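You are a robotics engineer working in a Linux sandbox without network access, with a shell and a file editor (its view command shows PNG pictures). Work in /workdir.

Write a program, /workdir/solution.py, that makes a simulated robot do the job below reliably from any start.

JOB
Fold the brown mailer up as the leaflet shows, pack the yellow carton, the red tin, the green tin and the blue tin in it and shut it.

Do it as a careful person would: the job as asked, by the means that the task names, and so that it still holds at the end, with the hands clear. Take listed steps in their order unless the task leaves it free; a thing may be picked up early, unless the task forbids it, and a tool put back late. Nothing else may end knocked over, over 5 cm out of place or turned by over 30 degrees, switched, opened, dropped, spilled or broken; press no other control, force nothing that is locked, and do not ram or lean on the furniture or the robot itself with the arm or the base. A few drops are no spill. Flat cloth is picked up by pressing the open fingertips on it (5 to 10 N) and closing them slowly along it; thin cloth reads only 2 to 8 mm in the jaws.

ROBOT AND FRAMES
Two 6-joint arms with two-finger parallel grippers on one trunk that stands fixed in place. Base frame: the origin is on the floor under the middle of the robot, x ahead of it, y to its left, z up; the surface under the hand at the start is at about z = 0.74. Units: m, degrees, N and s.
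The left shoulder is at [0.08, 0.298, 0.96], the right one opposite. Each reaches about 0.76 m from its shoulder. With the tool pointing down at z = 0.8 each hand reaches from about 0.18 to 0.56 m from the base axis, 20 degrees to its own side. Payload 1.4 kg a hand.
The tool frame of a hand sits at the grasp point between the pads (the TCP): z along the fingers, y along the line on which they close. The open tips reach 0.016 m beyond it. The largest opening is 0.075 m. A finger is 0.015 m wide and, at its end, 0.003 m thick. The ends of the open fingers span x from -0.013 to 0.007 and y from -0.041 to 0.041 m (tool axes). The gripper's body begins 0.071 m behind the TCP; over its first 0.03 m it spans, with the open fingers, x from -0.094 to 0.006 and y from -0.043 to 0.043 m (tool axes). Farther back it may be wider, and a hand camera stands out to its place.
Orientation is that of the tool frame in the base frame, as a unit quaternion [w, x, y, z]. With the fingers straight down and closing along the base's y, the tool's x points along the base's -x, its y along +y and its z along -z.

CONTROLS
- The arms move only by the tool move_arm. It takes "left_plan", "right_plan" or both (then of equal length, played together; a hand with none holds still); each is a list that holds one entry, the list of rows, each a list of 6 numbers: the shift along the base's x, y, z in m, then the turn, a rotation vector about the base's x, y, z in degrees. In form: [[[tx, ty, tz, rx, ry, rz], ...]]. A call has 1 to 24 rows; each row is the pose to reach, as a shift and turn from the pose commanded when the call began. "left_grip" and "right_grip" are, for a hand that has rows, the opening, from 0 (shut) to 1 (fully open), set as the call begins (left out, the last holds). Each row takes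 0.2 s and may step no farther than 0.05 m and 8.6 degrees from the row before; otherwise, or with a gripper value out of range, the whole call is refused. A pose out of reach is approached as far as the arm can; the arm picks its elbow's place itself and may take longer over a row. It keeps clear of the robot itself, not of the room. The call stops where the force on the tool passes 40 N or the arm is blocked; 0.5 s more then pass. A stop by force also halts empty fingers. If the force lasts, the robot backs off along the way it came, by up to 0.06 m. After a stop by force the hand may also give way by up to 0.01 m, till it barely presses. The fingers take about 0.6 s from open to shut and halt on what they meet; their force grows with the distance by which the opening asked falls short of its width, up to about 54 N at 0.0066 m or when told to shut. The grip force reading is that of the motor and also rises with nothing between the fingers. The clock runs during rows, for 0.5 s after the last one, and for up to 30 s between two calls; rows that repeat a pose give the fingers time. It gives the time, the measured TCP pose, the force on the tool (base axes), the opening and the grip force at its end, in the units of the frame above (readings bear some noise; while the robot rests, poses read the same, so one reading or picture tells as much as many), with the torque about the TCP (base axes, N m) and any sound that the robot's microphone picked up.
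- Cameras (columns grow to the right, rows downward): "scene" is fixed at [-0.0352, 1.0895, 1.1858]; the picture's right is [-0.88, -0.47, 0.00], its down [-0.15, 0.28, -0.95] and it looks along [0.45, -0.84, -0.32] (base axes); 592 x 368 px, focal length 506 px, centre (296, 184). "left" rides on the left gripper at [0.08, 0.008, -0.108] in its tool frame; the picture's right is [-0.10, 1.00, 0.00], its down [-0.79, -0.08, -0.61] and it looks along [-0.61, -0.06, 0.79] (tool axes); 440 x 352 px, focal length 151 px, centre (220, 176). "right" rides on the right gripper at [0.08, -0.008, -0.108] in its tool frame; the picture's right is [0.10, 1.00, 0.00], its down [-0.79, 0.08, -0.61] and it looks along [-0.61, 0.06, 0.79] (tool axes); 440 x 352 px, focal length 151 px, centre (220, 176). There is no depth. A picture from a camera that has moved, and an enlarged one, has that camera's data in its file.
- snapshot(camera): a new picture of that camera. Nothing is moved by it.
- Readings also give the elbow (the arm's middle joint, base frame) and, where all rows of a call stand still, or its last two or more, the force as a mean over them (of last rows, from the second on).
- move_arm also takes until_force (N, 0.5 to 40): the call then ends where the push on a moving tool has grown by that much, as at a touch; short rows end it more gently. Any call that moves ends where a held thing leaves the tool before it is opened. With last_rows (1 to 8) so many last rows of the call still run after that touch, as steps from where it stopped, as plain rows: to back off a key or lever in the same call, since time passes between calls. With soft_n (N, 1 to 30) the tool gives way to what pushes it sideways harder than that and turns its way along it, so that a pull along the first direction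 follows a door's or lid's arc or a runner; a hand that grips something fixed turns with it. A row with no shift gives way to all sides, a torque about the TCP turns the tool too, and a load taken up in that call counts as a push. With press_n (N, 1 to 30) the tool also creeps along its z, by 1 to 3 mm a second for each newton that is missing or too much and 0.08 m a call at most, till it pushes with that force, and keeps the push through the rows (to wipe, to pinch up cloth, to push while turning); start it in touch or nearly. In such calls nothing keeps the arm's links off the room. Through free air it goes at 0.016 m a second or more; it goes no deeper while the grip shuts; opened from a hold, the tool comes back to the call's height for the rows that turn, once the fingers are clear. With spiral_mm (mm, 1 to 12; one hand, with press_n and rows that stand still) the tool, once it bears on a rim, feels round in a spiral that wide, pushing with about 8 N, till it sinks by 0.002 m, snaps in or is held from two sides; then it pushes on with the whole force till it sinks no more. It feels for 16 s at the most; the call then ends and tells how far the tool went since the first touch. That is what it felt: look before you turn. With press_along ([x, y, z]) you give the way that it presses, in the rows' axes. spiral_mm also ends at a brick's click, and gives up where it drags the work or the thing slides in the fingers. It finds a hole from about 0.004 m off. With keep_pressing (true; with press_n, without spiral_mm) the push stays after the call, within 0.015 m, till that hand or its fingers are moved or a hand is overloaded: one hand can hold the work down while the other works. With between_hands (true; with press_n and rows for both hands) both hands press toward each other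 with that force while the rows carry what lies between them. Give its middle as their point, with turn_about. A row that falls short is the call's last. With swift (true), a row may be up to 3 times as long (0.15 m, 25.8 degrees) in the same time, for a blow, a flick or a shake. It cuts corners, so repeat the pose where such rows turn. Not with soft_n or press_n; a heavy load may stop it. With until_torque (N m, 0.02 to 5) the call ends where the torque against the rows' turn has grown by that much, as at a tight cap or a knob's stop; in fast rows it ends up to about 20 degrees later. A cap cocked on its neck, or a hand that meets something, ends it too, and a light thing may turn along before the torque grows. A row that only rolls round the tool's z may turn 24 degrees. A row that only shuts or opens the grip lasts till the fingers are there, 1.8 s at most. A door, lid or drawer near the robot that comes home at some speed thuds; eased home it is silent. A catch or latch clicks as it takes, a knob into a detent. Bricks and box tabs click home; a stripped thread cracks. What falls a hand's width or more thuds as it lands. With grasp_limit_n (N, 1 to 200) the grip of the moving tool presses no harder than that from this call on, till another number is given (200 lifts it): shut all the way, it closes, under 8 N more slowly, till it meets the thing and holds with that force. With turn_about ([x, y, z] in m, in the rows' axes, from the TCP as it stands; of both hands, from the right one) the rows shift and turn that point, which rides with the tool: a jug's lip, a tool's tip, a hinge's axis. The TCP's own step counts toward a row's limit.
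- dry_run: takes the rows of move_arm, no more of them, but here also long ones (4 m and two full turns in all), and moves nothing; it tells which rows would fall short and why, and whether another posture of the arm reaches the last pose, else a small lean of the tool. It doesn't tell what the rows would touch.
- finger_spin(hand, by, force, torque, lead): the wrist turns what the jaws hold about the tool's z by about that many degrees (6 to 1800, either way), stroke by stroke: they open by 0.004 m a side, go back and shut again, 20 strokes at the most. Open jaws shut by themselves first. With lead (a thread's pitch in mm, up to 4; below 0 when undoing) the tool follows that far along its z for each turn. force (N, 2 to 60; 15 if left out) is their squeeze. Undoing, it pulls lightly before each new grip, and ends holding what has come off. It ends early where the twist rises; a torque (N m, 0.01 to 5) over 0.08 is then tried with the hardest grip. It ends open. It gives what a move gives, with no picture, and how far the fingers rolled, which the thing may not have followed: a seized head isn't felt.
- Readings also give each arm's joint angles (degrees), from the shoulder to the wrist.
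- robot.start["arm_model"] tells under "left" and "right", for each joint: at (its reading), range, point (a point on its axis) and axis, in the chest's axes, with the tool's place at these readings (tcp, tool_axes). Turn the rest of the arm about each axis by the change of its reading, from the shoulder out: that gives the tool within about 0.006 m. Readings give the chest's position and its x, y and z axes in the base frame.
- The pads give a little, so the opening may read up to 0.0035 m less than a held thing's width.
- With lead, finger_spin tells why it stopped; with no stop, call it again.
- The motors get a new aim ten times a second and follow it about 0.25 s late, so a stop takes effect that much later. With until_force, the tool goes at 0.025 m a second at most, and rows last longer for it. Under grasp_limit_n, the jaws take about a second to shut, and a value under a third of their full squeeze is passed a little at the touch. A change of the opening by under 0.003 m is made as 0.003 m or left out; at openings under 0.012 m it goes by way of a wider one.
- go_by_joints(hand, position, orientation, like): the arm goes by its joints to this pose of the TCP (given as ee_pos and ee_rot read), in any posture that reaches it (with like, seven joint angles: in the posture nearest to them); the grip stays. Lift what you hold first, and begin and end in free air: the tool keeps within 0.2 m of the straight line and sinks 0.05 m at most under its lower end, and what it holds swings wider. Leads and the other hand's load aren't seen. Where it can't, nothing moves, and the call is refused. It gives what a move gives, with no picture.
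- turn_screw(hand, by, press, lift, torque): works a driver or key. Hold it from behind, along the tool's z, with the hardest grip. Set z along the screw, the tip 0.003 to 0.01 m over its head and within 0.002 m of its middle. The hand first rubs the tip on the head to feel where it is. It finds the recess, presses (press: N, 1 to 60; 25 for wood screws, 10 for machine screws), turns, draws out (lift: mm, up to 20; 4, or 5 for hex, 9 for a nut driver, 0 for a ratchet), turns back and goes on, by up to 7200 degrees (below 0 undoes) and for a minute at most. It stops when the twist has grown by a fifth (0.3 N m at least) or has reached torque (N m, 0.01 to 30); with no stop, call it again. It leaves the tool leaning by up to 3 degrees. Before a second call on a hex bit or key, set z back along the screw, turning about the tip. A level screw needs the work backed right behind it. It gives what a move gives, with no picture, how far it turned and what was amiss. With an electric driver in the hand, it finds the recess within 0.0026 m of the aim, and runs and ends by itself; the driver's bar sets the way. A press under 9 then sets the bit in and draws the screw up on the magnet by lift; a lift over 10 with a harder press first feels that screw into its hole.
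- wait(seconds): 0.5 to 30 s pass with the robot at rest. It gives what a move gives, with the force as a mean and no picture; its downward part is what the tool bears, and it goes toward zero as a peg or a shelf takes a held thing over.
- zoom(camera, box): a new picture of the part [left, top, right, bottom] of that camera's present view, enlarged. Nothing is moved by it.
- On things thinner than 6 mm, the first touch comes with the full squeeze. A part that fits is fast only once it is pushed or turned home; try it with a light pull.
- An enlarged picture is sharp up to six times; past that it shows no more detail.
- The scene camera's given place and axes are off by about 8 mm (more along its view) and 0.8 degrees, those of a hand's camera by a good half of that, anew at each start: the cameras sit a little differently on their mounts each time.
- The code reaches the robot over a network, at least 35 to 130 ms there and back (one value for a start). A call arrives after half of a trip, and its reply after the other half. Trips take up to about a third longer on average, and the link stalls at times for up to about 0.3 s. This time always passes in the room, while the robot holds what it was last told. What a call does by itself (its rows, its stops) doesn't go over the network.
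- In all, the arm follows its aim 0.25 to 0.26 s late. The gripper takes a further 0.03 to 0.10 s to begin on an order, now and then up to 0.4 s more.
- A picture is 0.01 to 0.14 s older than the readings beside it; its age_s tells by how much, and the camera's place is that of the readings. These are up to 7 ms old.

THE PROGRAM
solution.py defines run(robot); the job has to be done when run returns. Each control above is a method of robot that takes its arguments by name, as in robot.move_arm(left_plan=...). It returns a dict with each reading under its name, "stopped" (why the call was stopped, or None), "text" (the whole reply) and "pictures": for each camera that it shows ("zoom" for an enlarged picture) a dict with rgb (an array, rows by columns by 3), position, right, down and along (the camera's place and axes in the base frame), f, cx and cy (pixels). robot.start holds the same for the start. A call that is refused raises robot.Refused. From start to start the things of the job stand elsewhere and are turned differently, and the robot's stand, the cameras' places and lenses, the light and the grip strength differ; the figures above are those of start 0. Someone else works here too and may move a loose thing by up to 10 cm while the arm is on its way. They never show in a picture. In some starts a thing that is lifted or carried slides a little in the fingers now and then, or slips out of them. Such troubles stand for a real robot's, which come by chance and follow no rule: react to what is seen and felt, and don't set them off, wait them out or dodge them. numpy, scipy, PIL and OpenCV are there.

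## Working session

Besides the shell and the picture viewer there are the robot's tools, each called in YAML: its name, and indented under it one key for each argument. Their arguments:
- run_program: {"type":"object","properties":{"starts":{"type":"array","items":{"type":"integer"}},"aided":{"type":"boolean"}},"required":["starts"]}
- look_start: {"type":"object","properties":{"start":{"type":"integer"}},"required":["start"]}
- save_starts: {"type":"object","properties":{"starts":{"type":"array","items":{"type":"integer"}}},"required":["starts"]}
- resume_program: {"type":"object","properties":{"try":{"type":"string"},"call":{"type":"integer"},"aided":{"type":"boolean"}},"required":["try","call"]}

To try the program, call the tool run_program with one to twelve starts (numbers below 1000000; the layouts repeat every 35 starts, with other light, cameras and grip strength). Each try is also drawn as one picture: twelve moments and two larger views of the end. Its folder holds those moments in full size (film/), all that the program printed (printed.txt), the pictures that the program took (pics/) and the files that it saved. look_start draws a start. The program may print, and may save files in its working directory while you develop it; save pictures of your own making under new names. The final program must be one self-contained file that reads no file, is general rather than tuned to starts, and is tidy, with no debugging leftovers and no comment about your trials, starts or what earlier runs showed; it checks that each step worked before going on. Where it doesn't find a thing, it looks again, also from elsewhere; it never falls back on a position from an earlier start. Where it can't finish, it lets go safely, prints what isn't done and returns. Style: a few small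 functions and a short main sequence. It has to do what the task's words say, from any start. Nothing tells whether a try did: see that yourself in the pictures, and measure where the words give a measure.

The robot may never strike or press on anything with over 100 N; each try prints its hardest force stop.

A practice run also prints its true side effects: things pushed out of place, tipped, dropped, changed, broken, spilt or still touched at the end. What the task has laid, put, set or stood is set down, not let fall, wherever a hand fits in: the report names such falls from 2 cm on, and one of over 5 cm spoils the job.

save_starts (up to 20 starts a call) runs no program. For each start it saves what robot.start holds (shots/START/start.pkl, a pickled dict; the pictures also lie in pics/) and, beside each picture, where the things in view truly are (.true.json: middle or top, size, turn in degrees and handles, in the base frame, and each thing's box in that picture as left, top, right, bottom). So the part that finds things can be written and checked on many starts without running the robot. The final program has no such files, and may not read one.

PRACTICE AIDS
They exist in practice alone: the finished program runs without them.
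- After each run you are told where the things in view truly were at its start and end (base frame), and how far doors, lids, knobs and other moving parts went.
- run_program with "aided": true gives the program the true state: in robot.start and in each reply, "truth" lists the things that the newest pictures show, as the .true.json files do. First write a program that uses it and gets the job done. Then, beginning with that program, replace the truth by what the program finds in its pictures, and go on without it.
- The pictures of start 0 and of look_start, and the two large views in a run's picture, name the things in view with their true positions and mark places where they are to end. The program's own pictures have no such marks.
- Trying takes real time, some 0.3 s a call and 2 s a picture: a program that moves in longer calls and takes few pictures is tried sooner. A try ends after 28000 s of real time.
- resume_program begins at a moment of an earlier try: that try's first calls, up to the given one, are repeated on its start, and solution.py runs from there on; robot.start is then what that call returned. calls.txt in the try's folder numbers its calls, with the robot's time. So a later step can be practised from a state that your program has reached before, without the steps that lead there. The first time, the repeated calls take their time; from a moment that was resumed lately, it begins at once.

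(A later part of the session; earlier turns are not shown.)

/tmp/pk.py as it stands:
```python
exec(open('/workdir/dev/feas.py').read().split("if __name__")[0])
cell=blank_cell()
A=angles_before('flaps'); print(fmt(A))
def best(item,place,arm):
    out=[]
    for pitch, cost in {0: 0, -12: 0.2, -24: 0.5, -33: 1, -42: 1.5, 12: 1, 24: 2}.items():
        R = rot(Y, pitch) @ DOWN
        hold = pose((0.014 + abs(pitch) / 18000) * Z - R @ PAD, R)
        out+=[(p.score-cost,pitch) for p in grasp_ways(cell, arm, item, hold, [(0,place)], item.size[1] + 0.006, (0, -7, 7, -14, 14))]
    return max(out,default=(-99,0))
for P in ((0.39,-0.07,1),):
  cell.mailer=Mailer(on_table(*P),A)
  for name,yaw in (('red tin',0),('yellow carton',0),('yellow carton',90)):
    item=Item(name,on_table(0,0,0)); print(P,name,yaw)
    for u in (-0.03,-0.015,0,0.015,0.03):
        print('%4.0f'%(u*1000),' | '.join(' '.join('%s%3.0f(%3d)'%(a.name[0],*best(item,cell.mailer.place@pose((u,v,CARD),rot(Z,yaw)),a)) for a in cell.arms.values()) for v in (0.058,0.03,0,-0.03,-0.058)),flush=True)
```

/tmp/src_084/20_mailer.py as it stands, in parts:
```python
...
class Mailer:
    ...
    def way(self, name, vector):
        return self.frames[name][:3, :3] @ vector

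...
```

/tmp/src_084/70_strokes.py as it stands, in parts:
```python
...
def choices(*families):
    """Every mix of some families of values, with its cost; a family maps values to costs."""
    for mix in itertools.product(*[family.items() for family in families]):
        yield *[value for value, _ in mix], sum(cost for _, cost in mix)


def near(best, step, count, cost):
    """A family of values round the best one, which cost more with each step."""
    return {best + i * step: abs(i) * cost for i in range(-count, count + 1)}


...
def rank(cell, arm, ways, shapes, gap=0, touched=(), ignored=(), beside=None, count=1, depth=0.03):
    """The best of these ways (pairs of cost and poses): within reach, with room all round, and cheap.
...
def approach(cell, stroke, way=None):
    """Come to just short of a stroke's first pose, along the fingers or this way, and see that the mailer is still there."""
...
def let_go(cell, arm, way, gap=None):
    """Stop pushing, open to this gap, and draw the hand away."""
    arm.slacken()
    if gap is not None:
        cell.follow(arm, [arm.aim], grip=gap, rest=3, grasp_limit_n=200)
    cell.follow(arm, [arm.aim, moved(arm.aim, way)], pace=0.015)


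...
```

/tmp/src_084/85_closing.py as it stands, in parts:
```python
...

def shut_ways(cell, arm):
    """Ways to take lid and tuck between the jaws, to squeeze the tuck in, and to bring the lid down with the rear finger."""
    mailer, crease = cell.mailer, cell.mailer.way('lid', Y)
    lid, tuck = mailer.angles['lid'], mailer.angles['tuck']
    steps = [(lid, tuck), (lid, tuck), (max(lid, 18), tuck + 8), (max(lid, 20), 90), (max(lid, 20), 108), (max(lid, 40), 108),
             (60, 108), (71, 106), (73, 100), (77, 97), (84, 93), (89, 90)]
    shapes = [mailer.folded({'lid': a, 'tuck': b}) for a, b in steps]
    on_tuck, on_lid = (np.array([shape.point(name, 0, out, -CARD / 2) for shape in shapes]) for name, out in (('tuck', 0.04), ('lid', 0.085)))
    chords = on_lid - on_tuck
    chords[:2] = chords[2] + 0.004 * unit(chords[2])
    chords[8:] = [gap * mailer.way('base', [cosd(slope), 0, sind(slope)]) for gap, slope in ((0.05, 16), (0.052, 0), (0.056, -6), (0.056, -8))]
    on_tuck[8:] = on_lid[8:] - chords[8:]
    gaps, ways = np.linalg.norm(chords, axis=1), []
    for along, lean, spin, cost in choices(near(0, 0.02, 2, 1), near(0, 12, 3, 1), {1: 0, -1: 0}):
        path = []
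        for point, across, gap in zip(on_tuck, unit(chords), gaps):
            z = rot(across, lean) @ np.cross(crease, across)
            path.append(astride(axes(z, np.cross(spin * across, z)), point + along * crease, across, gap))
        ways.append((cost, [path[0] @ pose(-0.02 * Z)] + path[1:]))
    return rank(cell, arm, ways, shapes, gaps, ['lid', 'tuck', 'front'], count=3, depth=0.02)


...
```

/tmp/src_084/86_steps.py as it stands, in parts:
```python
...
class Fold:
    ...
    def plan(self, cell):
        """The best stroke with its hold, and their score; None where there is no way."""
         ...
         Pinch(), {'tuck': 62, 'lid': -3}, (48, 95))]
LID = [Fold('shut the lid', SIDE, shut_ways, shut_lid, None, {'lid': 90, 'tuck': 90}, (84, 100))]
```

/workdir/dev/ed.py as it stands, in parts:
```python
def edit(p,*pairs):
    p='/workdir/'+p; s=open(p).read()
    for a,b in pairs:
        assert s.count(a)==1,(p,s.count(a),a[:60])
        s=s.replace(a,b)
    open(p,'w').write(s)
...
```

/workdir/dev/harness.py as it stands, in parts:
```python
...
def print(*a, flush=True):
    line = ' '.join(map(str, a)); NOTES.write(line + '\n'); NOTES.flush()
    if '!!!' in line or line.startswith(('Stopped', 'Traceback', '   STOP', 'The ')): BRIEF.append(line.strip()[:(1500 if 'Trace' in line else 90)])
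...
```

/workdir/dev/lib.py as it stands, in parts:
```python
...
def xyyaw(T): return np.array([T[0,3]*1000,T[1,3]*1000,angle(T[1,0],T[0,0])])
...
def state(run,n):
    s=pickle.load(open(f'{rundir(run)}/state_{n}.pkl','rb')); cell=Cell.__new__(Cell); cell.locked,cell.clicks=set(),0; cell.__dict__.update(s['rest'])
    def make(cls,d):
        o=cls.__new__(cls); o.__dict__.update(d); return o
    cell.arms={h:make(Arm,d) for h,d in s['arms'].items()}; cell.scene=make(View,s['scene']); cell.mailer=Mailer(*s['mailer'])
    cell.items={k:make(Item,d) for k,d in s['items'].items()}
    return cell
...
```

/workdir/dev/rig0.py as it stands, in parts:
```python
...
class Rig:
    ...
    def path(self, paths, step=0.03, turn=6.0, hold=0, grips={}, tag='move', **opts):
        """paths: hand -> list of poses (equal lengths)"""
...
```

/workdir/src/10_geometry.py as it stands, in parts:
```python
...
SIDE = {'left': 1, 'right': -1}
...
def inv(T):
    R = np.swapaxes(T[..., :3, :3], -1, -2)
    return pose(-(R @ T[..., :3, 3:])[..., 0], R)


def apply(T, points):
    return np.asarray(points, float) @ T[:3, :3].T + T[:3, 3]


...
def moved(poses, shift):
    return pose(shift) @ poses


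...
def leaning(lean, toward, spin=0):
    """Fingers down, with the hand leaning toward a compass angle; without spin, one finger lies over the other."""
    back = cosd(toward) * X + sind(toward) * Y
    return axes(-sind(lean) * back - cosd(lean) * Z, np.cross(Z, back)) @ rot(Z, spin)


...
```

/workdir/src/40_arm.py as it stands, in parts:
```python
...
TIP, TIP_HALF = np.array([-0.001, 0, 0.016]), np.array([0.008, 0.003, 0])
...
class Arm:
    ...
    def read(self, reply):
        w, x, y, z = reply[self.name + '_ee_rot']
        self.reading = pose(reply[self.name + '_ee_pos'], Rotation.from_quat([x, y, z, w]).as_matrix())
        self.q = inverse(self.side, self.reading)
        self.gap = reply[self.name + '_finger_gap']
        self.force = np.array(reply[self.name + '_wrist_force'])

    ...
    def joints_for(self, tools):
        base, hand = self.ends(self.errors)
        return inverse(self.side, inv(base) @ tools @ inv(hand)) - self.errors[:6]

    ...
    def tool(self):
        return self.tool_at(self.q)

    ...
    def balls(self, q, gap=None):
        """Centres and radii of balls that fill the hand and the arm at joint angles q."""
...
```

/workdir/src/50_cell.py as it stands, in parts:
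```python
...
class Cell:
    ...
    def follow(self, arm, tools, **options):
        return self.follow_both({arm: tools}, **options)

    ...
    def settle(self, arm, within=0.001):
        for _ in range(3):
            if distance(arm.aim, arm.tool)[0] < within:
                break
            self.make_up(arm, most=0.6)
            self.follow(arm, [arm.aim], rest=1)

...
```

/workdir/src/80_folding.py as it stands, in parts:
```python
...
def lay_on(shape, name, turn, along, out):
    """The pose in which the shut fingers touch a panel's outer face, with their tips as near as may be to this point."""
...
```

View /tmp/a.png

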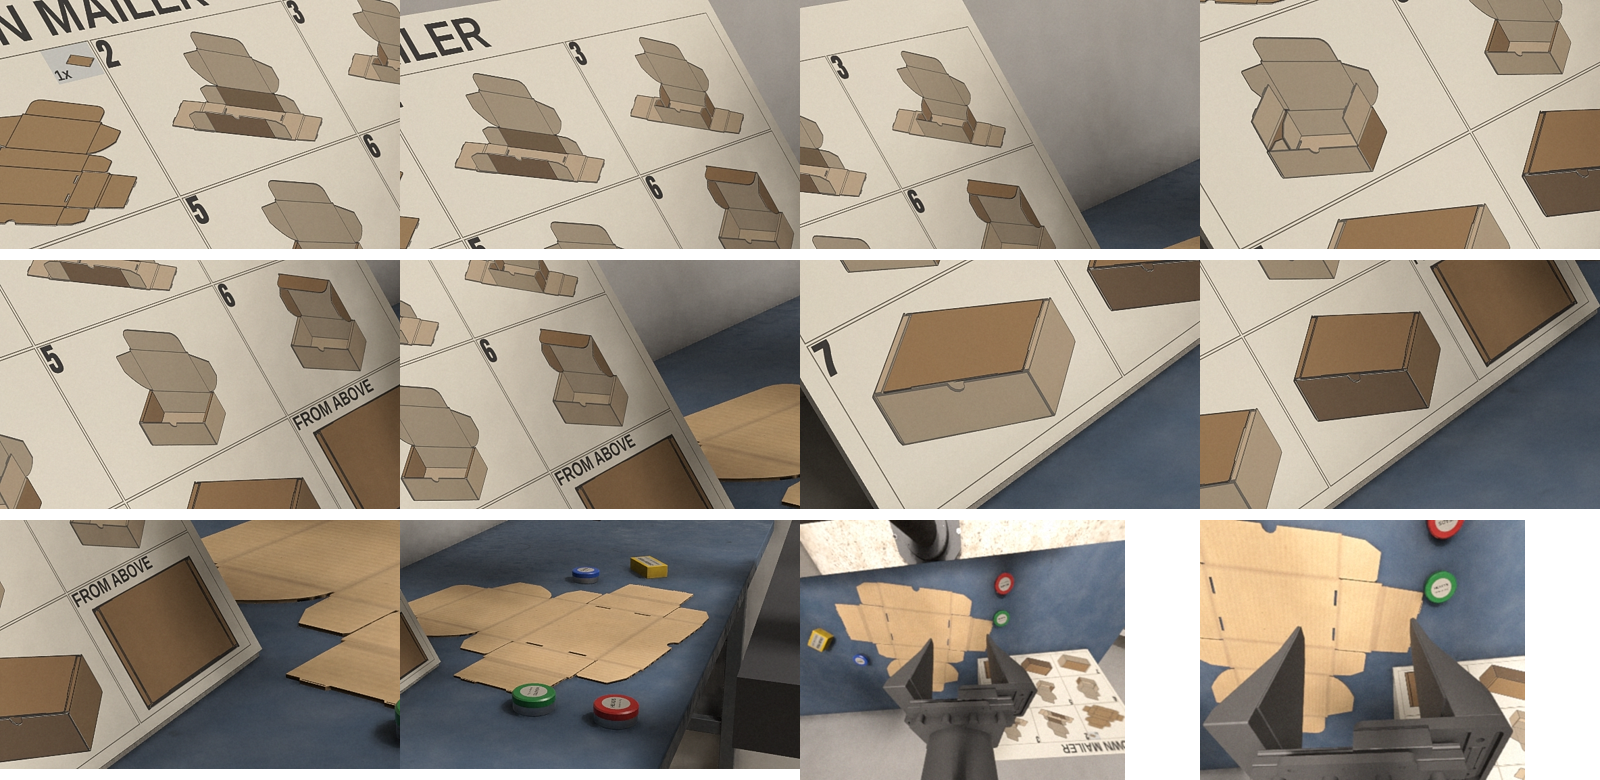

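```bash
cd /workdir; for d in runs/084* runs/085*; do echo $d; grep -A4 "shut the lid" $d/notes.txt | cut -c1-170 | head -5; done; cat dev/pk.py; cat dev/lib.py
```

```text
runs/084_start12
== 1312 shut the lid right 9  (real 1502, waited 1301)
   [1317] approach<shut_lid [365.  -33.6 -39.8] err [-6.  -3.6 -0.8] n703 s0.003 LW=87(96)
   [1321] peek shut_lid: [371. -30. -39. 741.   0.] tuck=60 RW=89 LW=96 back=91 RT=90 LT=90 RBE=90 RI=90 LBE=90
   [1323] peek shut_lid: [371. -29. -40. 741.   0.] tuck=68 lid=16 RW=89 LW=96 RT=90 back=91 LT=90 front=89 RI=90 RBE=90
   [1325] peek shut_lid: [369. -28. -40. 741.   0.] tuck=84 lid=22 RW=89 LW=96 RT=90 back=91 LT=90 front=89 RI=90 RO=90
runs/084_start2
== 1282 shut the lid right 8  (real 1457, waited 1266)
   [1287] approach<shut_lid [360.3 -29.9 -39.9] err [-4.7  9.1  1.1] n510 s0.002 LW=91(101)
   [1293] peek shut_lid: [365. -39. -41. 741.   0.] tuck=62 RW=90 LW=101 back=91 RT=90 LT=92 RBE=90 RI=89 RO=90 LBE=90
   [1295] peek shut_lid: [364. -39. -41. 741.   0.] tuck=69 lid=16 RW=90 LW=101 RT=90 back=91 LT=92 front=90 RI=89 RBE=90 RO=90
   [1297] peek shut_lid: [363. -38. -41. 741.   0.] tuck=84 lid=23 RW=90 LW=101 RT=90 back=91 LT=92 front=90 RI=89 RO=90 RBE=90
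runs/084_start3
== 1230 shut the lid right 8  (real 1418, waited 1251)
   [1235] approach<shut_lid [363.  -30.4 -39.4] err [ 7.  -3.4 -0.4] n408 s0.002 RT=90(81) RI=90(99)
   [1241] peek shut_lid: [356. -27. -39. 741.   0.] tuck=61 RW=89 LW=92 back=91 RT=81 LT=91 RBE=90 RI=99 RO=90
   [1243] peek shut_lid: [356. -27. -39. 741.   0.] tuck=68 lid=17 RW=89 LW=92 RT=81 back=91 LT=91 front=89 RI=99 RBE=90
   [1245] peek shut_lid: [354. -26. -39. 741.   0.] tuck=84 lid=22 RW=89 LW=92 RT=81 back=91 LT=91 front=89 RI=99 RO=90
runs/084_start5
== 1299 shut the lid right 6  (real 1460, waited 1272)
   [1304] approach<shut_lid [359.6 -30.4 -39.4] err [3.6 8.6 1.6] n537 s0.003 tuck=56(60) LW=93(97)
   [1310] peek shut_lid: [356. -39. -41. 741.   0.] tuck=62 RW=90 LW=97 back=91 RT=89 LT=88 RBE=90 RI=90 RO=90
   [1312] peek shut_lid: [355. -36. -41. 741.   0.] tuck=68 lid=16 RW=90 LW=97 RT=89 back=91 LT=88 front=90 RI=90 RBE=90
   [1314] peek shut_lid: [354. -35. -41. 741.   0.] tuck=82 lid=22 RW=90 LW=97 RT=89 back=91 LT=88 front=90 RI=90 RO=90
runs/084_start7
== 1532 shut the lid right 7  (real 2081, waited 1593)
   [1537] approach<shut_lid [363.2 -30.1 -39. ] err [1.2 3.9 1. ] n646 s0.006 
   [1541] peek shut_lid: [362. -34. -40. 741.   0.] tuck=62 lid=-5 RW=92 LW=102 back=91 RT=92 LT=90 RBE=90 RI=88 RO=90
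   [1543] peek shut_lid: [362. -34. -40. 741.   0.] tuck=73 lid=15 RW=92 LW=102 RT=92 back=91 LT=90 front=89 RI=88 RBE=90
   [1545] peek shut_lid: [362. -33. -40. 741.   0.] tuck=84 lid=22 RW=92 LW=102 RT=92 back=91 LT=90 front=89 RI=88 RO=90
runs/084_start8
== 1238 shut the lid right 10  (real 1392, waited 1208)
   [1243] approach<shut_lid [364.1 -28.5 -39.1] err [-9.9 -5.5 -1.1] n530 s0.002 LW=90(97)
   [1246] peek shut_lid: [374. -23. -38. 741.   0.] tuck=62 RW=88 LW=97 back=91 RT=91 LT=89 RBE=90 RI=88 RO=90
   [1248] peek shut_lid: [372. -20. -37. 741.   0.] tuck=67 lid=16 RW=88 LW=97 RT=91 back=91 LT=89 front=89 RI=88 RBE=90
   [1250] peek shut_lid: [371. -19. -37. 741.   0.] tuck=83 lid=21 RW=88 LW=97 RT=91 back=91 LT=89 front=89 RI=88 RBE=90
runs/085_start0
== 1194 shut the lid right 10  (real 1722, waited 1429)
   [1199] approach<shut_lid [360.5 -31.2 -39.6] err [-0.5 -0.2  0.4] n634 s0.003 lid=3(-1) LW=94(98)
   [1222] inspect<do [360.4 -32.1 -40. ] err [-0.6 -1.1 -0. ] n930 s0.004 lid=91 tuck=90 LW=94(98) RW=93(94)
== end 1222 real 1766 waited 1472 cpu 136
runs/085_start1
== 1330 shut the lid right 7  (real 1821, waited 1563)
   [1335] approach<shut_lid [362.2 -32.  -39.5] err [-2.8  0.   0.5] n636 s0.002 
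   [1357] inspect<do [366.2 -36.2 -39.4] err [-2.8 -1.2  0.6] n943 s0.003 lid=90(91) tuck=90(89) LW=95(96) RW=91
== end 1357 real 1858 waited 1600 cpu 145
runs/085_start10
== 1125 shut the lid right 8  (real 1509, waited 1267)
   [1130] approach<shut_lid [364.9 -30.8 -39.1] err [-1.1  1.2 -0.1] n583 s0.004 LW=93(97)
   [1151] inspect<do [367.7 -36.  -39. ] err [-1.3 -0.  -0. ] n1018 s0.004 lid=86 tuck=90 LW=93(97) RW=93(91)
== end 1151 real 1555 waited 1312 cpu 132
runs/085_start11
== 1121 shut the lid right 7  (real 1575, waited 1302)
   [1126] approach<shut_lid [362.8 -35.3 -38.5] err [ 9.8 -4.3 -0.5] n493 s0.006 tuck=56(60) RW=88(91) RI=90(86)
   [1147] inspect<do [369.1 -41.2 -39.5] err [10.1 -5.2 -0.5] n762 s0.003 lid=90(91) tuck=90(89) LW=90(92) RW=88
== end 1147 real 1622 waited 1347 cpu 135
runs/085_start13
runs/085_start14
runs/085_start15
== 1132 shut the lid right 9  (real 1599, waited 1307)
   [1137] approach<shut_lid [361.3 -31.4 -39.3] err [ 8.3 -1.4 -0.3] n586 s0.004 RW=87(91)
   [1158] inspect<do [363.1 -34.7 -39.4] err [ 9.1 -2.7 -0.4] n905 s0.003 lid=90(91) tuck=90(89) LW=91(92) RW=87
== end 1158 real 1645 waited 1351 cpu 136
runs/085_start16
== 1243 shut the lid right 8  (real 1849, waited 1475)
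   [1248] approach<shut_lid [363.4 -30.1 -40.1] err [-9.6 -7.1 -1.1] n649 s0.003 LW=89(100)
   [1271] inspect<do [378.1 -41.7 -40.4] err [-7.9 -9.7 -0.4] n950 s0.003 lid=57(55) tuck=48(48) LW=89(100) RW=93(93)
   !!! NOT DONE shut the lid 1271
== 1271 shut the lid right 11  (real 1891, waited 1516)
runs/085_start17
== 1268 shut the lid right 7  (real 1699, waited 1401)
   [1273] approach<shut_lid [363.8 -32.  -39.5] err [0.8 6.  0.5] n682 s0.006 tuck=56(60)
   [1294] inspect<do [369.3 -36.6 -40.1] err [ 1.3  4.4 -0.1] n993 s0.003 lid=90 tuck=90 LW=98(100) RW=93(91)
== end 1294 real 1740 waited 1441 cpu 147
runs/085_start4
== 1130 shut the lid right 7  (real 1569, waited 1280)
   [1135] approach<shut_lid [364.4 -32.9 -40.3] err [11.4 -4.9 -0.3] n504 s0.005 
   [1156] inspect<do [365.6 -34.4 -40.3] err [12.6 -5.4 -0.3] n773 s0.003 lid=90 tuck=90 LW=95(97) RW=87(90)
== end 1156 real 1611 waited 1321 cpu 136
runs/085_start6
== 1364 shut the lid right 10  (real 1793, waited 1527)
   [1369] approach<shut_lid [364.  -29.7 -39.2] err [-1.  -1.7 -0.2] n531 s0.005 RW=86(90)
   [1392] inspect<do [369.4 -35.6 -39.2] err [-0.6 -2.6 -0.2] n821 s0.003 lid=90(91) tuck=90(89) LW=94(94) RW=86(90)
== end 1392 real 1834 waited 1567 cpu 149
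runs/085_start9
== 1169 shut the lid right 7  (real 1577, waited 1319)
   [1174] approach<shut_lid [359.8 -34.3 -39.2] err [ 3.8 -2.3 -0.2] n509 s0.004 LW=89(92)
   [1195] inspect<do [364.8 -40.9 -40.7] err [ 4.8 -4.9 -0.7] n848 s0.004 lid=95(91) tuck=93(89) LW=76(92) RW=88(91)
== end 1195 real 1624 waited 1365 cpu 143
@wrap(Cell, 'shove')
def _(old, self, *a, **k):
    old(self, *a, **k); who = callers(1, 3)
    if who in PEEK: peek(self, 'peek ' + who)
@wrap(Cell, 'follow')
def _(old, self, *a, **k):
    r = old(self, *a, **k); who = sys._getframe(2).f_code.co_name
    if who in PEEK_FOLLOW: peek(self, f'peek {who} gap {a[0].gap * 1000:.1f}')
    return r
@wrap(None, 'let_go')
def _(old, cell, *a, **k):
    old(cell, *a, **k)
    if callers(1, 3) == 'roll_side': peek(cell, 'after roll_side')
PEEK, PEEK_FOLLOW = ('raise_side', 'roll_side', 'shut_lid'), ('squeeze_side',)
import glob,pickle,json,sys,os
for f in sorted(glob.glob('/workdir/src/*.py')): exec(open(f).read())
from PIL import Image
np.set_printoptions(precision=2,suppress=True,linewidth=200)
def rundir(run):
    return sorted(glob.glob('/workdir/runs/*'))[-1] if run=='last' else glob.glob('/workdir/runs/'+run+'*')[0]
def load(run='last'):
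    return pickle.load(open(rundir(run)+'/log.pkl','rb'))
def shot(s):
    d=pickle.load(open(f'/workdir/shots/{s}/start.pkl','rb')); T={}
    for c in ('scene','left','right'):
        for t in json.load(open(f'/workdir/shots/{s}/pics/000_{c}.true.json'))['things']: T[t['name']]=t
    return d,T
def xyyaw(T): return np.array([T[0,3]*1000,T[1,3]*1000,angle(T[1,0],T[0,0])])
def why_not(cell, arm, ways, shapes, gap=0, touched=(), ignored=(), beside=None, count=1, depth=0.03, top=6):
    cost, tools = (np.array(column) for column in zip(*ways)); joints = arm.joints_for(tools); reach = joint_room(joints).min(1)
    keep=np.nonzero(reach>3)[0][:1500]; print(len(ways),'ways',len(keep),'in reach; best reach',reach.max())
    if not len(keep):
        i=reach.argmax(); print(joints[i]); return []
    cats={}
    for step,shape in enumerate(shapes):
        centres, radii = balls = arm.balls(joints[keep, step], np.broadcast_to(gap,len(shapes))[step])
        back = np.r_[np.tile(TIP[2] - FINGER[:, 2], 2), np.ones(len(radii) - 2 * len(FINGER))]
        g={'fixed':cell.fixed_gaps(balls),'table':(centres[..., 2] - TABLE - radii)[:, back > 0.03].min(1) * 2}
        for n in PANELS:
            if n in ignored: continue
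            m=back>depth if n in touched else back>-1
            g[n]=(shape.clearance(centres[:,m],[n])-radii[m]).min(1)
        if beside is not None: g['beside']=(ball_gaps(coarse(balls), beside) - 0.014) / 2
        for k,v in g.items(): cats[k,step]=v
    keys=list(cats); A=np.array([cats[k] for k in keys])*1000
    for j in np.argsort(-A.min(0))[:top]:
        o=np.argsort(A[:,j])[:4]; print(keep[j],'cost',cost[keep[j]],'reach %.0f'%reach[keep[j]],tools[keep[j],0,:3,2],tools[keep[j],0,:3,0],[(keys[i],round(A[i,j],1)) for i in o])
    return []
def state(run,n):
    s=pickle.load(open(f'{rundir(run)}/state_{n}.pkl','rb')); cell=Cell.__new__(Cell); cell.locked,cell.clicks=set(),0; cell.__dict__.update(s['rest'])
    def make(cls,d):
        o=cls.__new__(cls); o.__dict__.update(d); return o
    cell.arms={h:make(Arm,d) for h,d in s['arms'].items()}; cell.scene=make(View,s['scene']); cell.mailer=Mailer(*s['mailer'])
    cell.items={k:make(Item,d) for k,d in s['items'].items()}
    return cell
def fmt(a): return ' '.join(f'{k}={v:.0f}' for k,v in a.items() if abs(v)>1.5)
```

```bash
cd /workdir; cat src/40_arm.py; cat runs/087_start16/notes.txt | cut -c1-200; ls runs/085_start16/state*
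```

```text
# ---------------------------------------------------------------- one arm: its true pose and the room it takes

TIP, TIP_HALF = np.array([-0.001, 0, 0.016]), np.array([0.008, 0.003, 0])
FULL_GAP = 0.075
SOFTNESS = np.array([0.12, 0.14, 0.22, 2.6, 2.8, 2.5])  # degrees that a joint gives way for each N m
LEAST_ELBOW = 34  # a straighter arm strays from its way
MOST_LEAD = np.array([0.7, 0.8, 1.0, 4.5, 4.5, 3.0])


def finger_balls():
    """Balls (x, y, z, radius) that fill one finger, with its pad on y = 0."""
    balls = []
    for up, thick, wide in [(2, 4, 13), (6, 4, 17), (10, 4, 20), (15, 5, 25), (20, 5, 29), (26, 6, 34), (33, 8, 40),
                            (42, 12, 48), (53, 17, 60), (68, 22, 95)]:
        count = int(np.ceil((wide - thick) / max(thick, 5))) + 1
        balls += [(x, max(thick / 2 - 1, 0), 16 - up, thick / 2) for x in np.linspace(6 - thick / 2, 6 - wide + thick / 2, count)]
    return np.array(balls) / 1000


FINGER = finger_balls()
HAND = np.array([(x, y, -76, 14) for x in (-8, -32, -56, -80) for y in (-26, 0, 26)]
                + [(-44, 0, z, 31) for z in (-105, -135, -165)] + [(-80, 0, -100, 16), (90, 0, -120, 22)]
                + [(x, 0, -120, 11) for x in (0, 20, 40, 60)]) / 1000


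def hand_balls(gap):
    finger = FINGER + [0, gap / 2, 0, 0]
    return np.vstack([finger, finger * [1, -1, 1, 1], HAND])


class Arm:
    """The motors' readings of an arm, and the corrections that turn them into its true pose."""

    def __init__(self, name, start):
        self.name, self.side = name, SIDE[name]
        self.read(start)
        self.slacken()
        self.command = self.reading
        self.mount = inv(self.reading) @ stated_pose(start['pictures'][name])
        self.eye = self.mount
        self.errors = np.zeros(18)
        self.load = np.zeros((0, 4))

    def slacken(self):
        """Aim at where the arm is, with no push."""
        self.goal, self.lead, self.push, self.push_at = self.q, np.zeros(6), np.zeros(3), TIP

    def read(self, reply):
        w, x, y, z = reply[self.name + '_ee_rot']
        self.reading = pose(reply[self.name + '_ee_pos'], Rotation.from_quat([x, y, z, w]).as_matrix())
        self.q = inverse(self.side, self.reading)
        self.gap = reply[self.name + '_finger_gap']
        self.force = np.array(reply[self.name + '_wrist_force'])

    def ends(self, errors):
        """Corrections at the shoulder and at the hand."""
        shoulder = pose([0.06, 0.3 * self.side, 0.96])
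        return shoulder @ small(errors[6:12]) @ inv(shoulder), small(errors[12:]) @ self.mount @ inv(self.eye)

    def tool_at(self, q, errors=None):
        errors = self.errors if errors is None else errors
        base, hand = self.ends(errors)
        return base @ forward(self.side, q + errors[:6])[0] @ hand

    def joints_for(self, tools):
        base, hand = self.ends(self.errors)
        return inverse(self.side, inv(base) @ tools @ inv(hand)) - self.errors[:6]

    @property
    def tool(self):
        return self.tool_at(self.q)

    @property
    def aim(self):
        return self.tool_at(self.goal)

    @property
    def tip(self):
        return apply(self.tool, TIP)

    @property
    def camera(self):
        return self.tool @ self.eye

    @property
    def parked(self):
        return pose([0.27, 0.35 * self.side - 0.04, 0.98], rot(Z, -55 * self.side) @ DOWN)

    def parked_balls(self):
        return coarse(self.balls(self.joints_for(self.parked)))

    def commands(self, q):
        """Poses to ask for, so that the soft joints stand at q while the hand exerts its push."""
        points = forward(self.side, q[:, None] + np.eye(7, 6) * 0.01)[0] @ np.r_[self.push_at, 1]
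        torques = (points[:, :6, :3] - points[:, 6:, :3]) @ self.push / np.radians(0.01)
        q = q + self.lead + SOFTNESS * torques
        return forward(self.side, q + np.maximum(LEAST_ELBOW - q[:, 2:3], 0) * [0, -0.49, 1, -0.51, 0, 0])[0]

    def balls(self, q, gap=None):
        """Centres and radii of balls that fill the hand and the arm at joint angles q."""
        tools, joints = self.tool_at(q), forward(self.side, q + self.errors[:6])[1]
        hand = np.vstack([hand_balls(self.gap if gap is None else gap), self.load])
        centres = [hand[:, :3] @ np.swapaxes(tools[..., :3, :3], -1, -2) + tools[..., None, :3, 3]]
        radii = [hand[:, 3]]
        for i, (count, radius) in enumerate([(4, 0.042), (7, 0.037), (2, 0.035)]):
            share = np.linspace(0 if i else 0.3, 1, count, endpoint=False)[:, None]
            centres.append(joints[..., i, None, :] * (1 - share) + joints[..., i + 1, None, :] * share)
            radii.append([radius] * count)
        motor = unit(np.cross(joints[..., 3, :] - joints[..., 2, :], arm_plane(self.side, q[..., 0])[1]))
        centres.append((joints[..., 3, :] + 0.052 * motor)[..., None, :])
        return np.concatenate(centres, -2), np.concatenate(radii + [[0.038]])


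def box_distance(points, low, high):
    return np.linalg.norm(np.maximum(np.maximum(np.array(low) - points, points - np.array(high)), 0), axis=-1)


def ball_gaps(first, second):
    """Least gap between each posture's balls and a second, fixed set of balls."""
    (centres, radii), (others, sizes) = first, second
    square = dot(centres, centres)[..., None] + dot(others, others) - 2 * centres @ others.T
    return (np.sqrt(np.maximum(square, 0)) - sizes - radii[:, None]).min((-1, -2))


def coarse(balls):
    """The same balls without most of the small ones in the fingers."""
    centres, radii = balls
    keep = (radii > 0.005) | (np.arange(len(radii)) % 4 == 0)
    return centres[..., keep, :], np.maximum(radii[keep], 0.006)
== resumed /workdir/runs/085_start16/state_1243.pkl
== 1243 shut the lid right 8  (real 980, waited 0)
   [1249] approach<shut_lid [363.5 -30.2 -40.1] err [-9.5 -7.2 -1.1] n656 s0.003 LW=89(100)
   [1255] peek shut_lid: [373. -23. -39. 741.   0.] tuck=61 lid=-6 RW=93 LW=100 back=90 RT=90 LT=92 RBE=90 RI=90 LBE=90
   [1257] peek shut_lid: [372. -22. -39. 741.   0.] tuck=70 lid=16 RW=93 LW=100 RT=90 back=91 LT=92 front=90 RI=90 RBE=90
   [1259] peek shut_lid: [371. -21. -39. 741.   0.] tuck=81 lid=22 RW=93 LW=100 RT=90 back=91 LT=92 front=90 RI=90 RO=90
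   [1261] peek shut_lid: [371. -21. -39. 741.   0.] tuck=98 lid=24 RW=93 LW=100 RT=90 back=91 LT=92 front=90 RI=90 RO=90
   [1263] peek shut_lid: [371. -21. -39. 741.   0.] tuck=105 lid=43 RW=93 LW=100 front=90 RT=90 LT=92 back=91 RI=90 RO=90
   [1265] peek shut_lid: [379. -30. -39. 741.   0.] tuck=94 lid=61 front=90 RW=93 LW=100 RT=90 LT=92 RI=90 LFE=90 RO=90
   [1267] peek shut_lid: [379. -30. -39. 741.   0.] tuck=91 lid=72 front=90 RW=93 LW=100 RT=90 LT=92 RI=90 LFE=90 RO=90
   [1269] peek shut_lid: [379. -30. -39. 741.   0.] tuck=65 lid=75 front=90 RW=93 LW=100 RT=90 LT=92 LFE=90 RO=90 LI=88
   [1271] peek shut_lid: [379. -30. -39. 741.   0.] tuck=61 lid=78 front=90 RW=93 RT=90 LW=100 LT=92 LFE=90 RO=90 LI=88
   [1273] peek shut_lid: [379. -30. -39. 741.   0.] tuck=61 lid=84 front=90 RW=93 RT=90 LW=100 LT=92 RI=90 LFE=90 RO=90
   [1275] peek shut_lid: [379. -30. -39. 741.   0.] tuck=51 front=91 lid=86 RW=93 RT=90 LW=100 LT=92 RI=90 LFE=90 RO=90
   [1283] inspect<do [369.3 -39.7 -39.5] err [-8.7 -9.7 -0.5] n977 s0.003 lid=57(55) tuck=49(49) LW=89(100) RW=89(93)
   !!! NOT DONE shut the lid 1283
== end 1283 real 1017 waited 35 cpu 3
runs/085_start16/state_1035.pkl
runs/085_start16/state_1061.pkl
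runs/085_start16/state_1095.pkl
runs/085_start16/state_1138.pkl
runs/085_start16/state_1182.pkl
runs/085_start16/state_1220.pkl
runs/085_start16/state_1243.pkl
runs/085_start16/state_1271.pkl
runs/085_start16/state_1299.pkl
runs/085_start16/state_1325.pkl
runs/085_start16/state_1351.pkl
runs/085_start16/state_1377.pkl
runs/085_start16/state_1405.pkl
runs/085_start16/state_1433.pkl
runs/085_start16/state_189.pkl
runs/085_start16/state_211.pkl
runs/085_start16/state_238.pkl
runs/085_start16/state_265.pkl
runs/085_start16/state_303.pkl
runs/085_start16/state_334.pkl
runs/085_start16/state_370.pkl
runs/085_start16/state_406.pkl
runs/085_start16/state_472.pkl
runs/085_start16/state_497.pkl
runs/085_start16/state_523.pkl
runs/085_start16/state_554.pkl
runs/085_start16/state_56.pkl
runs/085_start16/state_589.pkl
runs/085_start16/state_625.pkl
runs/085_start16/state_662.pkl
runs/085_start16/state_699.pkl
runs/085_start16/state_723.pkl
runs/085_start16/state_74.pkl
runs/085_start16/state_759.pkl
runs/085_start16/state_814.pkl
runs/085_start16/state_846.pkl
runs/085_start16/state_878.pkl
runs/085_start16/state_916.pkl
runs/085_start16/state_972.pkl
runs/085_start16/state_98.pkl
runs/085_start16/state_999.pkl
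```

```bash
cd /workdir; cat src/10_geometry.py; cat dev/ed.py; cat dev/smoke.py; cat dev/point.py
```

```text
import copy
import itertools
from functools import partial

import cv2
import numpy as np
from scipy.ndimage import map_coordinates
from scipy.optimize import least_squares
from scipy.spatial.transform import Rotation

SIDE = {'left': 1, 'right': -1}
OTHER = {'left': 'right', 'right': 'left'}
TABLE = 0.74
X, Y, Z = np.eye(3)


class Failed(Exception):
    """A step could not be done."""


# ---------------------------------------------------------------- geometry

def unit(v):
    v = np.asarray(v, float)
    return v / np.maximum(np.linalg.norm(v, axis=-1, keepdims=True), 1e-12)


def dot(a, b):
    return (a * b).sum(-1)


def sind(deg):
    return np.sin(np.radians(deg))


def cosd(deg):
    return np.cos(np.radians(deg))


def angle(y, x):
    return np.degrees(np.arctan2(y, x))


def rot(axis, deg):
    return Rotation.from_rotvec(unit(axis) * np.radians(deg)).as_matrix()


def rotvec(R):
    return Rotation.from_matrix(R).as_rotvec(degrees=True)


def pose(p=(0, 0, 0), R=np.eye(3)):
    p, R = np.asarray(p, float), np.asarray(R, float)
    T = np.zeros(np.broadcast_shapes(p.shape[:-1], R.shape[:-2]) + (4, 4))
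    T[..., :3, :3], T[..., :3, 3], T[..., 3, 3] = R, p, 1
    return T


def small(x):
    """A pose from a shift in mm and a rotation vector in degrees."""
    return pose(np.asarray(x[:3]) / 1000, cv2.Rodrigues(np.radians(np.asarray(x[3:6], float)))[0])


def inv(T):
    R = np.swapaxes(T[..., :3, :3], -1, -2)
    return pose(-(R @ T[..., :3, 3:])[..., 0], R)


def apply(T, points):
    return np.asarray(points, float) @ T[:3, :3].T + T[:3, 3]


def turn_about(point, axis, deg):
    R = cv2.Rodrigues(unit(axis) * np.radians(deg))[0]
    return pose(point - R @ point, R)


def offset(A, B):
    """Shift (m) and turn (degrees) that lead from pose A to pose B."""
    return np.r_[B[:3, 3] - A[:3, 3], rotvec(B[:3, :3] @ A[:3, :3].T)]


def shifted(A, step):
    return pose(A[:3, 3] + step[:3], cv2.Rodrigues(np.radians(step[3:]))[0] @ A[:3, :3])


def distance(A, B):
    step = offset(A, B)
    return np.linalg.norm(step[:3]), np.linalg.norm(step[3:])


def within(A, B, shift, turn):
    return np.less(distance(A, B), (shift, turn)).all()


def moved(poses, shift):
    return pose(shift) @ poses


def blend(A, B, share):
    return shifted(A, offset(A, B) * share)


def in_steps(rows, shift, turn):
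    """Rows of poses (one for each hand) that lead from the first of these rows through the others in short steps."""
    steps = []
    for last, row in zip(rows, rows[1:]):
        count = int(np.max([np.divide(distance(A, B), (shift, turn)) for A, B in zip(last, row)])) + 1
        steps += [[blend(A, B, (i + 1) / count) for A, B in zip(last, row)] for i in range(count)]
    return np.array(steps)


def on_table(x, y, yaw):
    return pose([x, y, TABLE], rot(Z, yaw))


def axes(z, x_hint):
    z = unit(z)
    x = unit(x_hint - z * dot(z, x_hint)[..., None])
    return np.stack([x, np.cross(z, x), z], -1)


def leaning(lean, toward, spin=0):
    """Fingers down, with the hand leaning toward a compass angle; without spin, one finger lies over the other."""
    back = cosd(toward) * X + sind(toward) * Y
    return axes(-sind(lean) * back - cosd(lean) * Z, np.cross(Z, back)) @ rot(Z, spin)


DOWN = axes(-Z, -X)


# ---------------------------------------------------------------- arm kinematics

UPPER_ARM, FOREARM, FOREARM_BEND, WRIST_LINK = 0.264, 0.2522, 13.78, 0.074
WRIST = np.array([-0.0441, 0, -0.1665])
JOINT_RANGE = np.array([[-148, 173], [-88, 118], [37, 175], [-88, 88], [2, 178], [-118, 118]], float)


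def arm_plane(side, swing):
    heading = -side * swing[..., None]
    return cosd(heading) * X + sind(heading) * Y, cosd(heading) * Y - sind(heading) * X


def forward(side, q):
    """Tool pose, and shoulder, elbow, wrist joint and wrist centre, for joint angles q."""
    out, across = arm_plane(side, q[..., 0])
    pitch = np.cumsum(q[..., 1:4], -1) - [0, FOREARM_BEND, 0]
    links = [sind(pitch[..., i, None]) * out + cosd(pitch[..., i, None]) * Z for i in range(3)]
    joints = [np.array([0.06, 0.3 * side, 0.96]) + 0.02 * out]
    for link, length in zip(links, (UPPER_ARM, FOREARM, WRIST_LINK)):
        joints.append(joints[-1] + length * link)
    z = sind(q[..., 4, None]) * links[2] - side * cosd(q[..., 4, None]) * across
    level = np.cross(across, links[2])
    R = axes(z, cosd(q[..., 5, None]) * level - side * sind(q[..., 5, None]) * np.cross(z, level))
    return pose(joints[-1] - R @ WRIST, R), np.stack(joints, -2)


def inverse(side, T):
    """Joint angles for tool poses T; out of reach shows as an elbow angle below its range."""
    x, z = T[..., :3, 0], T[..., :3, 2]
    wrist = T[..., :3, 3] + T[..., :3, :3] @ WRIST - [0.06, 0.3 * side, 0.96]
    swing = -side * angle(wrist[..., 1], wrist[..., 0])
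    out, across = arm_plane(side, np.asarray(swing))
    link = unit(z - across * dot(z, across)[..., None])
    level = np.cross(across, link)
    joint = wrist - WRIST_LINK * link - 0.02 * out
    bend = (dot(joint, joint) - UPPER_ARM ** 2 - FOREARM ** 2) / (2 * UPPER_ARM * FOREARM)
    elbow = np.degrees(np.arccos(np.clip(bend, -1, 1)))
    lift = angle(dot(joint, out), joint[..., 2]) - angle(FOREARM * sind(elbow), UPPER_ARM + FOREARM * cosd(elbow))
    elbow = elbow + FOREARM_BEND
    pitch = angle(dot(link, out), link[..., 2]) % 360
    return np.stack([swing, lift, elbow, pitch - lift - elbow, angle(dot(z, link), -side * dot(z, across)),
                     angle(-side * dot(x, np.cross(z, level)), dot(x, level))], -1)


def camera_room(q):
    """The gap between the hand's camera and the upper arm."""
    tool, joints = forward(1, q)
    camera, upper = (tool @ [0.09, 0, -0.12, 1])[..., :3] - joints[..., 0, :], unit(joints[..., 1, :] - joints[..., 0, :])
    return np.linalg.norm(camera - upper * np.clip(dot(camera, upper), 0, UPPER_ARM)[..., None], axis=-1) - 0.065


def joint_room(q):
    """Degrees left to the nearest joint limit, or till the hand's camera meets the arm."""
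    return np.minimum(np.minimum(q - JOINT_RANGE[:, 0], JOINT_RANGE[:, 1] - q).min(-1), 300 * camera_room(q))
def edit(p,*pairs):
    p='/workdir/'+p; s=open(p).read()
    for a,b in pairs:
        assert s.count(a)==1,(p,s.count(a),a[:60])
        s=s.replace(a,b)
    open(p,'w').write(s)
def between(p,a,b,new):
    p='/workdir/'+p; s=open(p).read(); i=s.index(a); j=s.index(b,i) if b else len(s)
    open(p,'w').write(s[:i]+new+s[j:])
"""Runs the whole control flow on a robot that only echoes its commands; no pictures."""
exec(open('/workdir/dev/lib.py').read())
import time
class Echo:
    class Refused(Exception): pass
    def __init__(s, start):
        s.start, s.n, s.T, s.gap, s.cell, s.held = start, 0, {}, {h: 0.075 for h in SIDE}, None, None
        for h in SIDE:
            w, x, y, z = start[h + '_ee_rot']; s.T[h] = pose(start[h + '_ee_pos'], Rotation.from_quat([x, y, z, w]).as_matrix())
    def move_arm(s, **k):
        s.n += 1; heard = None
        for h in SIDE:
            if h + '_plan' in k:
                rows = np.array(k[h + '_plan'][0]); assert np.isfinite(rows).all() and len(rows) <= 24
                s.T[h] = shifted(s.T[h], rows[-1])
                if h + '_grip' in k:
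                    assert 0 <= k[h + '_grip'] <= 1; s.gap[h] = k[h + '_grip'] * 0.075
                    if k.get('grasp_limit_n') == 20: s.gap[h] = s.held.size[1] - 0.001
                    if k.get("grasp_limit_n") == 28: s.gap[h] = 0.0086
                    if k.get("grasp_limit_n") == 40 and s.gap[h] == 0 and sys._getframe(4).f_code.co_name == "squeeze_side": s.gap[h] = 0.0086; heard = "click, click"
        r = {'stopped': None, 'text': '', 'heard': heard}
        for h in SIDE:
            x, y, z, w = Rotation.from_matrix(s.T[h][:3, :3]).as_quat()
            r |= {h + '_ee_pos': s.T[h][:3, 3], h + '_ee_rot': [w, x, y, z], h + '_finger_gap': s.gap[h], h + '_wrist_force': [0, 0, 0]}
        return r
    def wait(s, seconds): assert 0.5 <= seconds <= 30; s.n += 1; return {}
def wrap(owner, name):
    def deco(f):
        old = getattr(owner, name) if owner else globals()[name]
        def _new(*a, **k): return f(old, *a, **k)
        setattr(owner, name, _new) if owner else globals().__setitem__(name, _new)
    return deco
def calibrate(cell):
    survey(cell, [cell.scene] + [View(cell.robot.start['pictures'][name]) for name in SIDE])
    for arm in cell.arms.values(): cell.park(arm)
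    for arm in cell.arms.values():
        for q in tour(arm, viewpoints(cell, arm), 9): cell.travel(arm, arm.tool_at(q), FULL_GAP)
        cell.park(arm)
    for n in GOODS:
        if n in TRUTH: cell.items[n] = Item(n, on_table(*TRUTH[n]['centre'][:2], TRUTH[n]['yaw']))
        else: cell.items[n] = Item(n, on_table(0.4, -0.6 + 0.01 * len(n), 0))
Cell.look = lambda self, spans=(): True
PUT = {}
@wrap(None, 'take_item')
def _(old, cell, name, targets):
    cell.robot.held = item = cell.items[name]; put = old(cell, name, targets)
    if put is not None: PUT[name] = (put, item)
    return put
@wrap(None, 'nudge')
def _(old, cell, name):
    old(cell, name); OUT.append('NUDGE'); p = cell.items[name].place; p[:2, 3] += 0.06 * unit([0.38 - p[0, 3], np.sign(p[1, 3]) * 0.3 - p[1, 3]])
def locate(cell, names, first=None):
    for n in names:
        if n in PUT:
            put, item = PUT.pop(n); p = apply(put.tools[2], PAD) - [0, 0.008 * put.tools[2][2, 1] * np.sign(put.tools[2][1, 1]), 0]; OUT.append(f'put {put.score:.0f}'); cell.items[n] = Item(n, on_table(p[0], p[1], angle(*put.tools[2][[1, 0], 1]) - 90))
def not_packed(cell): return []
@wrap(Fold, 'do')
def _(old, self, cell, s, h):
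    OUT.append(''.join(w[0] for w in self.what.split() if w != 'the') + f' {s.arm.name[0]}{s.score:.0f}' + (f'/{h.score:.0f}' if h else '')); ok = old(self, cell, s, h)
    if not ok: OUT.append('FAILED')
    return ok
@wrap(None, 'bring')
def _(old, cell, goal):
    OUT.append(f'bring{xyyaw(goal).round()}'); old(cell, goal)
    if not within(cell.mailer.place, goal, 0.012, 3): OUT.append(f'SHORT{xyyaw(cell.mailer.place).round()}')
@wrap(None, 'withdraw')
def _(old, cell, arm): OUT.append(f'WITHDRAW {sys.exc_info()[1]}'); old(cell, arm)
@wrap(None, 'back_off')
def _(old, cell): OUT.append(f'BACKOFF {sys.exc_info()[1]}'); old(cell)
for s in sys.argv[1:]:
    d, TRUTH = shot(int(s)); OUT = []; t = time.time(); r = Echo(d)
    try: run(r)
    finally: print(s, r.n, 'calls', round(time.time() - t), 's:', ', '.join(OUT if os.environ.get('V') else [o for o in OUT if o[0].isupper() or 'bring' in o]), flush=True)
import pickle,sys,os,glob
for f in glob.glob('/workdir/dev/points/*'): os.remove(f)
for a in sys.argv[1:]:
    run,n=a.split(':'); n=int(n); pic=[e for e in pickle.load(open(f'/workdir/runs/{run}/log.pkl','rb')) if e['n']==n][0]['pic']
    assert os.path.exists(f'/workdir/runs/{run}/state_{n}.pkl')
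    pickle.dump(([*pic['position'],pic['f'],pic['cx'],pic['cy']],f'/workdir/runs/{run}/state_{n}.pkl'),open(f'/workdir/dev/points/{run}_{n}.pkl','wb'))
```

```bash
cd /workdir; cat > /tmp/e.py <<'E'
exec(open('dev/ed.py').read())
edit('src/85_closing.py', ('''def shut_ways(cell, arm):''', '''class Backstop:
    """A hold with the shut fingertips behind the back wall, so that the box cannot slide away from the tuck's push."""

    def ways(self, cell, arm, shapes, beside):
        mixes = choices(near(0, 0.02, 2, 1.5), near(55, 10, 2, 0.5), near(55, 15, 2, 0.5), near(0, 30, 6, 0))
        ways = [(cost, [lay_on(shapes[0], 'back', leaning(lean, arm.side * toward, spin), along, 0.02)] * len(shapes))
                for along, lean, toward, spin, cost in mixes]
        return rank(cell, arm, ways, shapes, touched=['back'], beside=beside)

    def take(self, cell, hold):
        approach(cell, hold, cell.mailer.way('base', X))
        cell.follow(hold.arm, [moved(hold.tools[0], cell.mailer.way('base', -0.002 * X))], pace=0.004, rest=1)
        cell.settle(hold.arm)

    def leave(self, cell, arm):
        let_go(cell, arm, 0.03 * (cell.mailer.way('base', X) - arm.tool[:3, 2]))


def shut_ways(cell, arm):'''))
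edit('src/86_steps.py', ("shut_ways, shut_lid, None,", "shut_ways, shut_lid, Backstop(),"))
E
python3 /tmp/e.py; cat > /tmp/t.py <<'E'
exec(open('/workdir/dev/lib.py').read())
import re,time
for d in sorted(glob.glob('/workdir/runs/08[45]*')):
    m=re.search(r'== (\d+) shut the lid',open(d+'/notes.txt').read())
    if not m: continue
    cell=state(os.path.basename(d),int(m.group(1))); t=time.time()
    p=LID[0].plan(cell)
    if p is None: print(d,None); continue
    _,s,h=p; T=inv(cell.mailer.place)@h.tools[0]
    print(os.path.basename(d),xyyaw(cell.mailer.place),s.arm.name,round(s.score,1),round(h.score,1),apply(T,TIP)*1000,T[:3,2],T[:3,0],h.arm.joints_for(h.tools[0]).round(),round(time.time()-t,1))
E
python3 /tmp/t.py
```

```text
/workdir/runs/084_start12 None
/workdir/runs/084_start2 None
/workdir/runs/084_start3 None
/workdir/runs/084_start5 None
/workdir/runs/084_start7 None
/workdir/runs/084_start8 None
/workdir/runs/085_start0 NoneTraceback (most recent call last):
  File "/tmp/t.py", line 6, in <module>
    cell=state(os.path.basename(d),int(m.group(1))); t=time.time()
  File "<string>", line 36, in state
FileNotFoundError: [Errno 2] No such file or directory: '/workdir/runs/085_start15/state_1330.pkl'
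```

```bash
cd /workdir; sed -i "s#return sorted(glob.glob('/workdir/runs/\*'))\[-1\] if run=='last' else glob.glob('/workdir/runs/'+run+'\*')\[0\]#return sorted(glob.glob('/workdir/runs/*'))[-1] if run=='last' else sorted(glob.glob('/workdir/runs/'+run+'*'))[0]#" dev/lib.py; cat > /tmp/t.py <<'E'
exec(open('/workdir/dev/lib.py').read())
cell=state('085_start16',1243)
for name in SIDE:
    for s in shut_ways(cell,cell.arms[name]):
        print(name,s.score); T=inv(cell.mailer.place)@s.tools
        for t in T[[0,4,6,-1]]: print('  ',apply(t,TIP)*1000,t[:3,2],t[:3,0])
s=shut_ways(cell,cell.arms['right'])[0]
print(s.arm.joints_for(s.tools).round())
rank=why_not
Backstop().ways(cell,cell.arms['left'],s.shapes,s.balls())
E
python3 /tmp/t.py
```

```text
right 8.017717612139629
   [ 89.5   -8.13 207.58] [-0.56  0.41 -0.72] [-0.25 -0.91 -0.32]
   [ 12.61   0.   153.  ] [-0.25  0.41 -0.88] [-0.11 -0.91 -0.39]
   [-31.29   0.    99.61] [ 0.38  0.41 -0.83] [ 0.17 -0.91 -0.37]
   [-48.69   0.    72.78] [-0.13  0.41 -0.9 ] [-0.06 -0.91 -0.4 ]
right 6.530761923710388
   [ 88.23 -11.76 205.93] [-0.49  0.59 -0.64] [-0.36 -0.81 -0.47]
   [ 12.61   0.   153.  ] [-0.22  0.59 -0.78] [-0.16 -0.81 -0.57]
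   [-31.29   0.    99.61] [ 0.33  0.59 -0.74] [ 0.24 -0.81 -0.54]
   [-48.69  -0.    72.78] [-0.11  0.59 -0.8 ] [-0.08 -0.81 -0.58]
right 6.041984781896867
   [ 89.5   11.87 207.58] [-0.56  0.41 -0.72] [-0.25 -0.91 -0.32]
   [ 12.61  20.   153.  ] [-0.25  0.41 -0.88] [-0.11 -0.91 -0.39]
   [-31.29  20.    99.61] [ 0.38  0.41 -0.83] [ 0.17 -0.91 -0.37]
   [-48.69  20.    72.78] [-0.13  0.41 -0.9 ] [-0.06 -0.91 -0.4 ]
[[ 14.  41.  60.  76.  44. -29.]
 [ 16.  41.  64.  71.  44. -26.]
 [ 24.  31.  86.  51.  44. -16.]
 [ 28.  25.  92.  44.  57. -13.]
 [ 32.  22.  95.  40.  66. -12.]
 [ 45.  18. 105.  29.  89.  -7.]
 [ 57.  23. 110.  21. 112.  -4.]
 [ 62.  29. 110.  17. 123.  -3.]
 [ 55.  23. 111.  19. 104.  -3.]
 [ 48.  22. 111.  20.  86.  -3.]
 [ 45.  23. 111.  19.  80.  -3.]
 [ 44.  24. 111.  17.  78.  -3.]]
1625 ways 0 in reach; best reach -8.604850448904415
[[  42.39   72.13   38.25   69.9    55.7  -126.6 ]
 [  42.39   72.13   38.25   69.9    55.7  -126.6 ]
 [  42.39   72.13   38.25   69.9    55.7  -126.6 ]
 [  42.39   72.13   38.25   69.9    55.7  -126.6 ]
 [  42.39   72.13   38.25   69.9    55.7  -126.6 ]
 [  42.39   72.13   38.25   69.9    55.7  -126.6 ]
 [  42.39   72.13   38.25   69.9    55.7  -126.6 ]
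 [  42.39   72.13   38.25   69.9    55.7  -126.6 ]
 [  42.39   72.13   38.25   69.9    55.7  -126.6 ]
 [  42.39   72.13   38.25   69.9    55.7  -126.6 ]
 [  42.39   72.13   38.25   69.9    55.7  -126.6 ]
 [  42.39   72.13   38.25   69.9    55.7  -126.6 ]]
```

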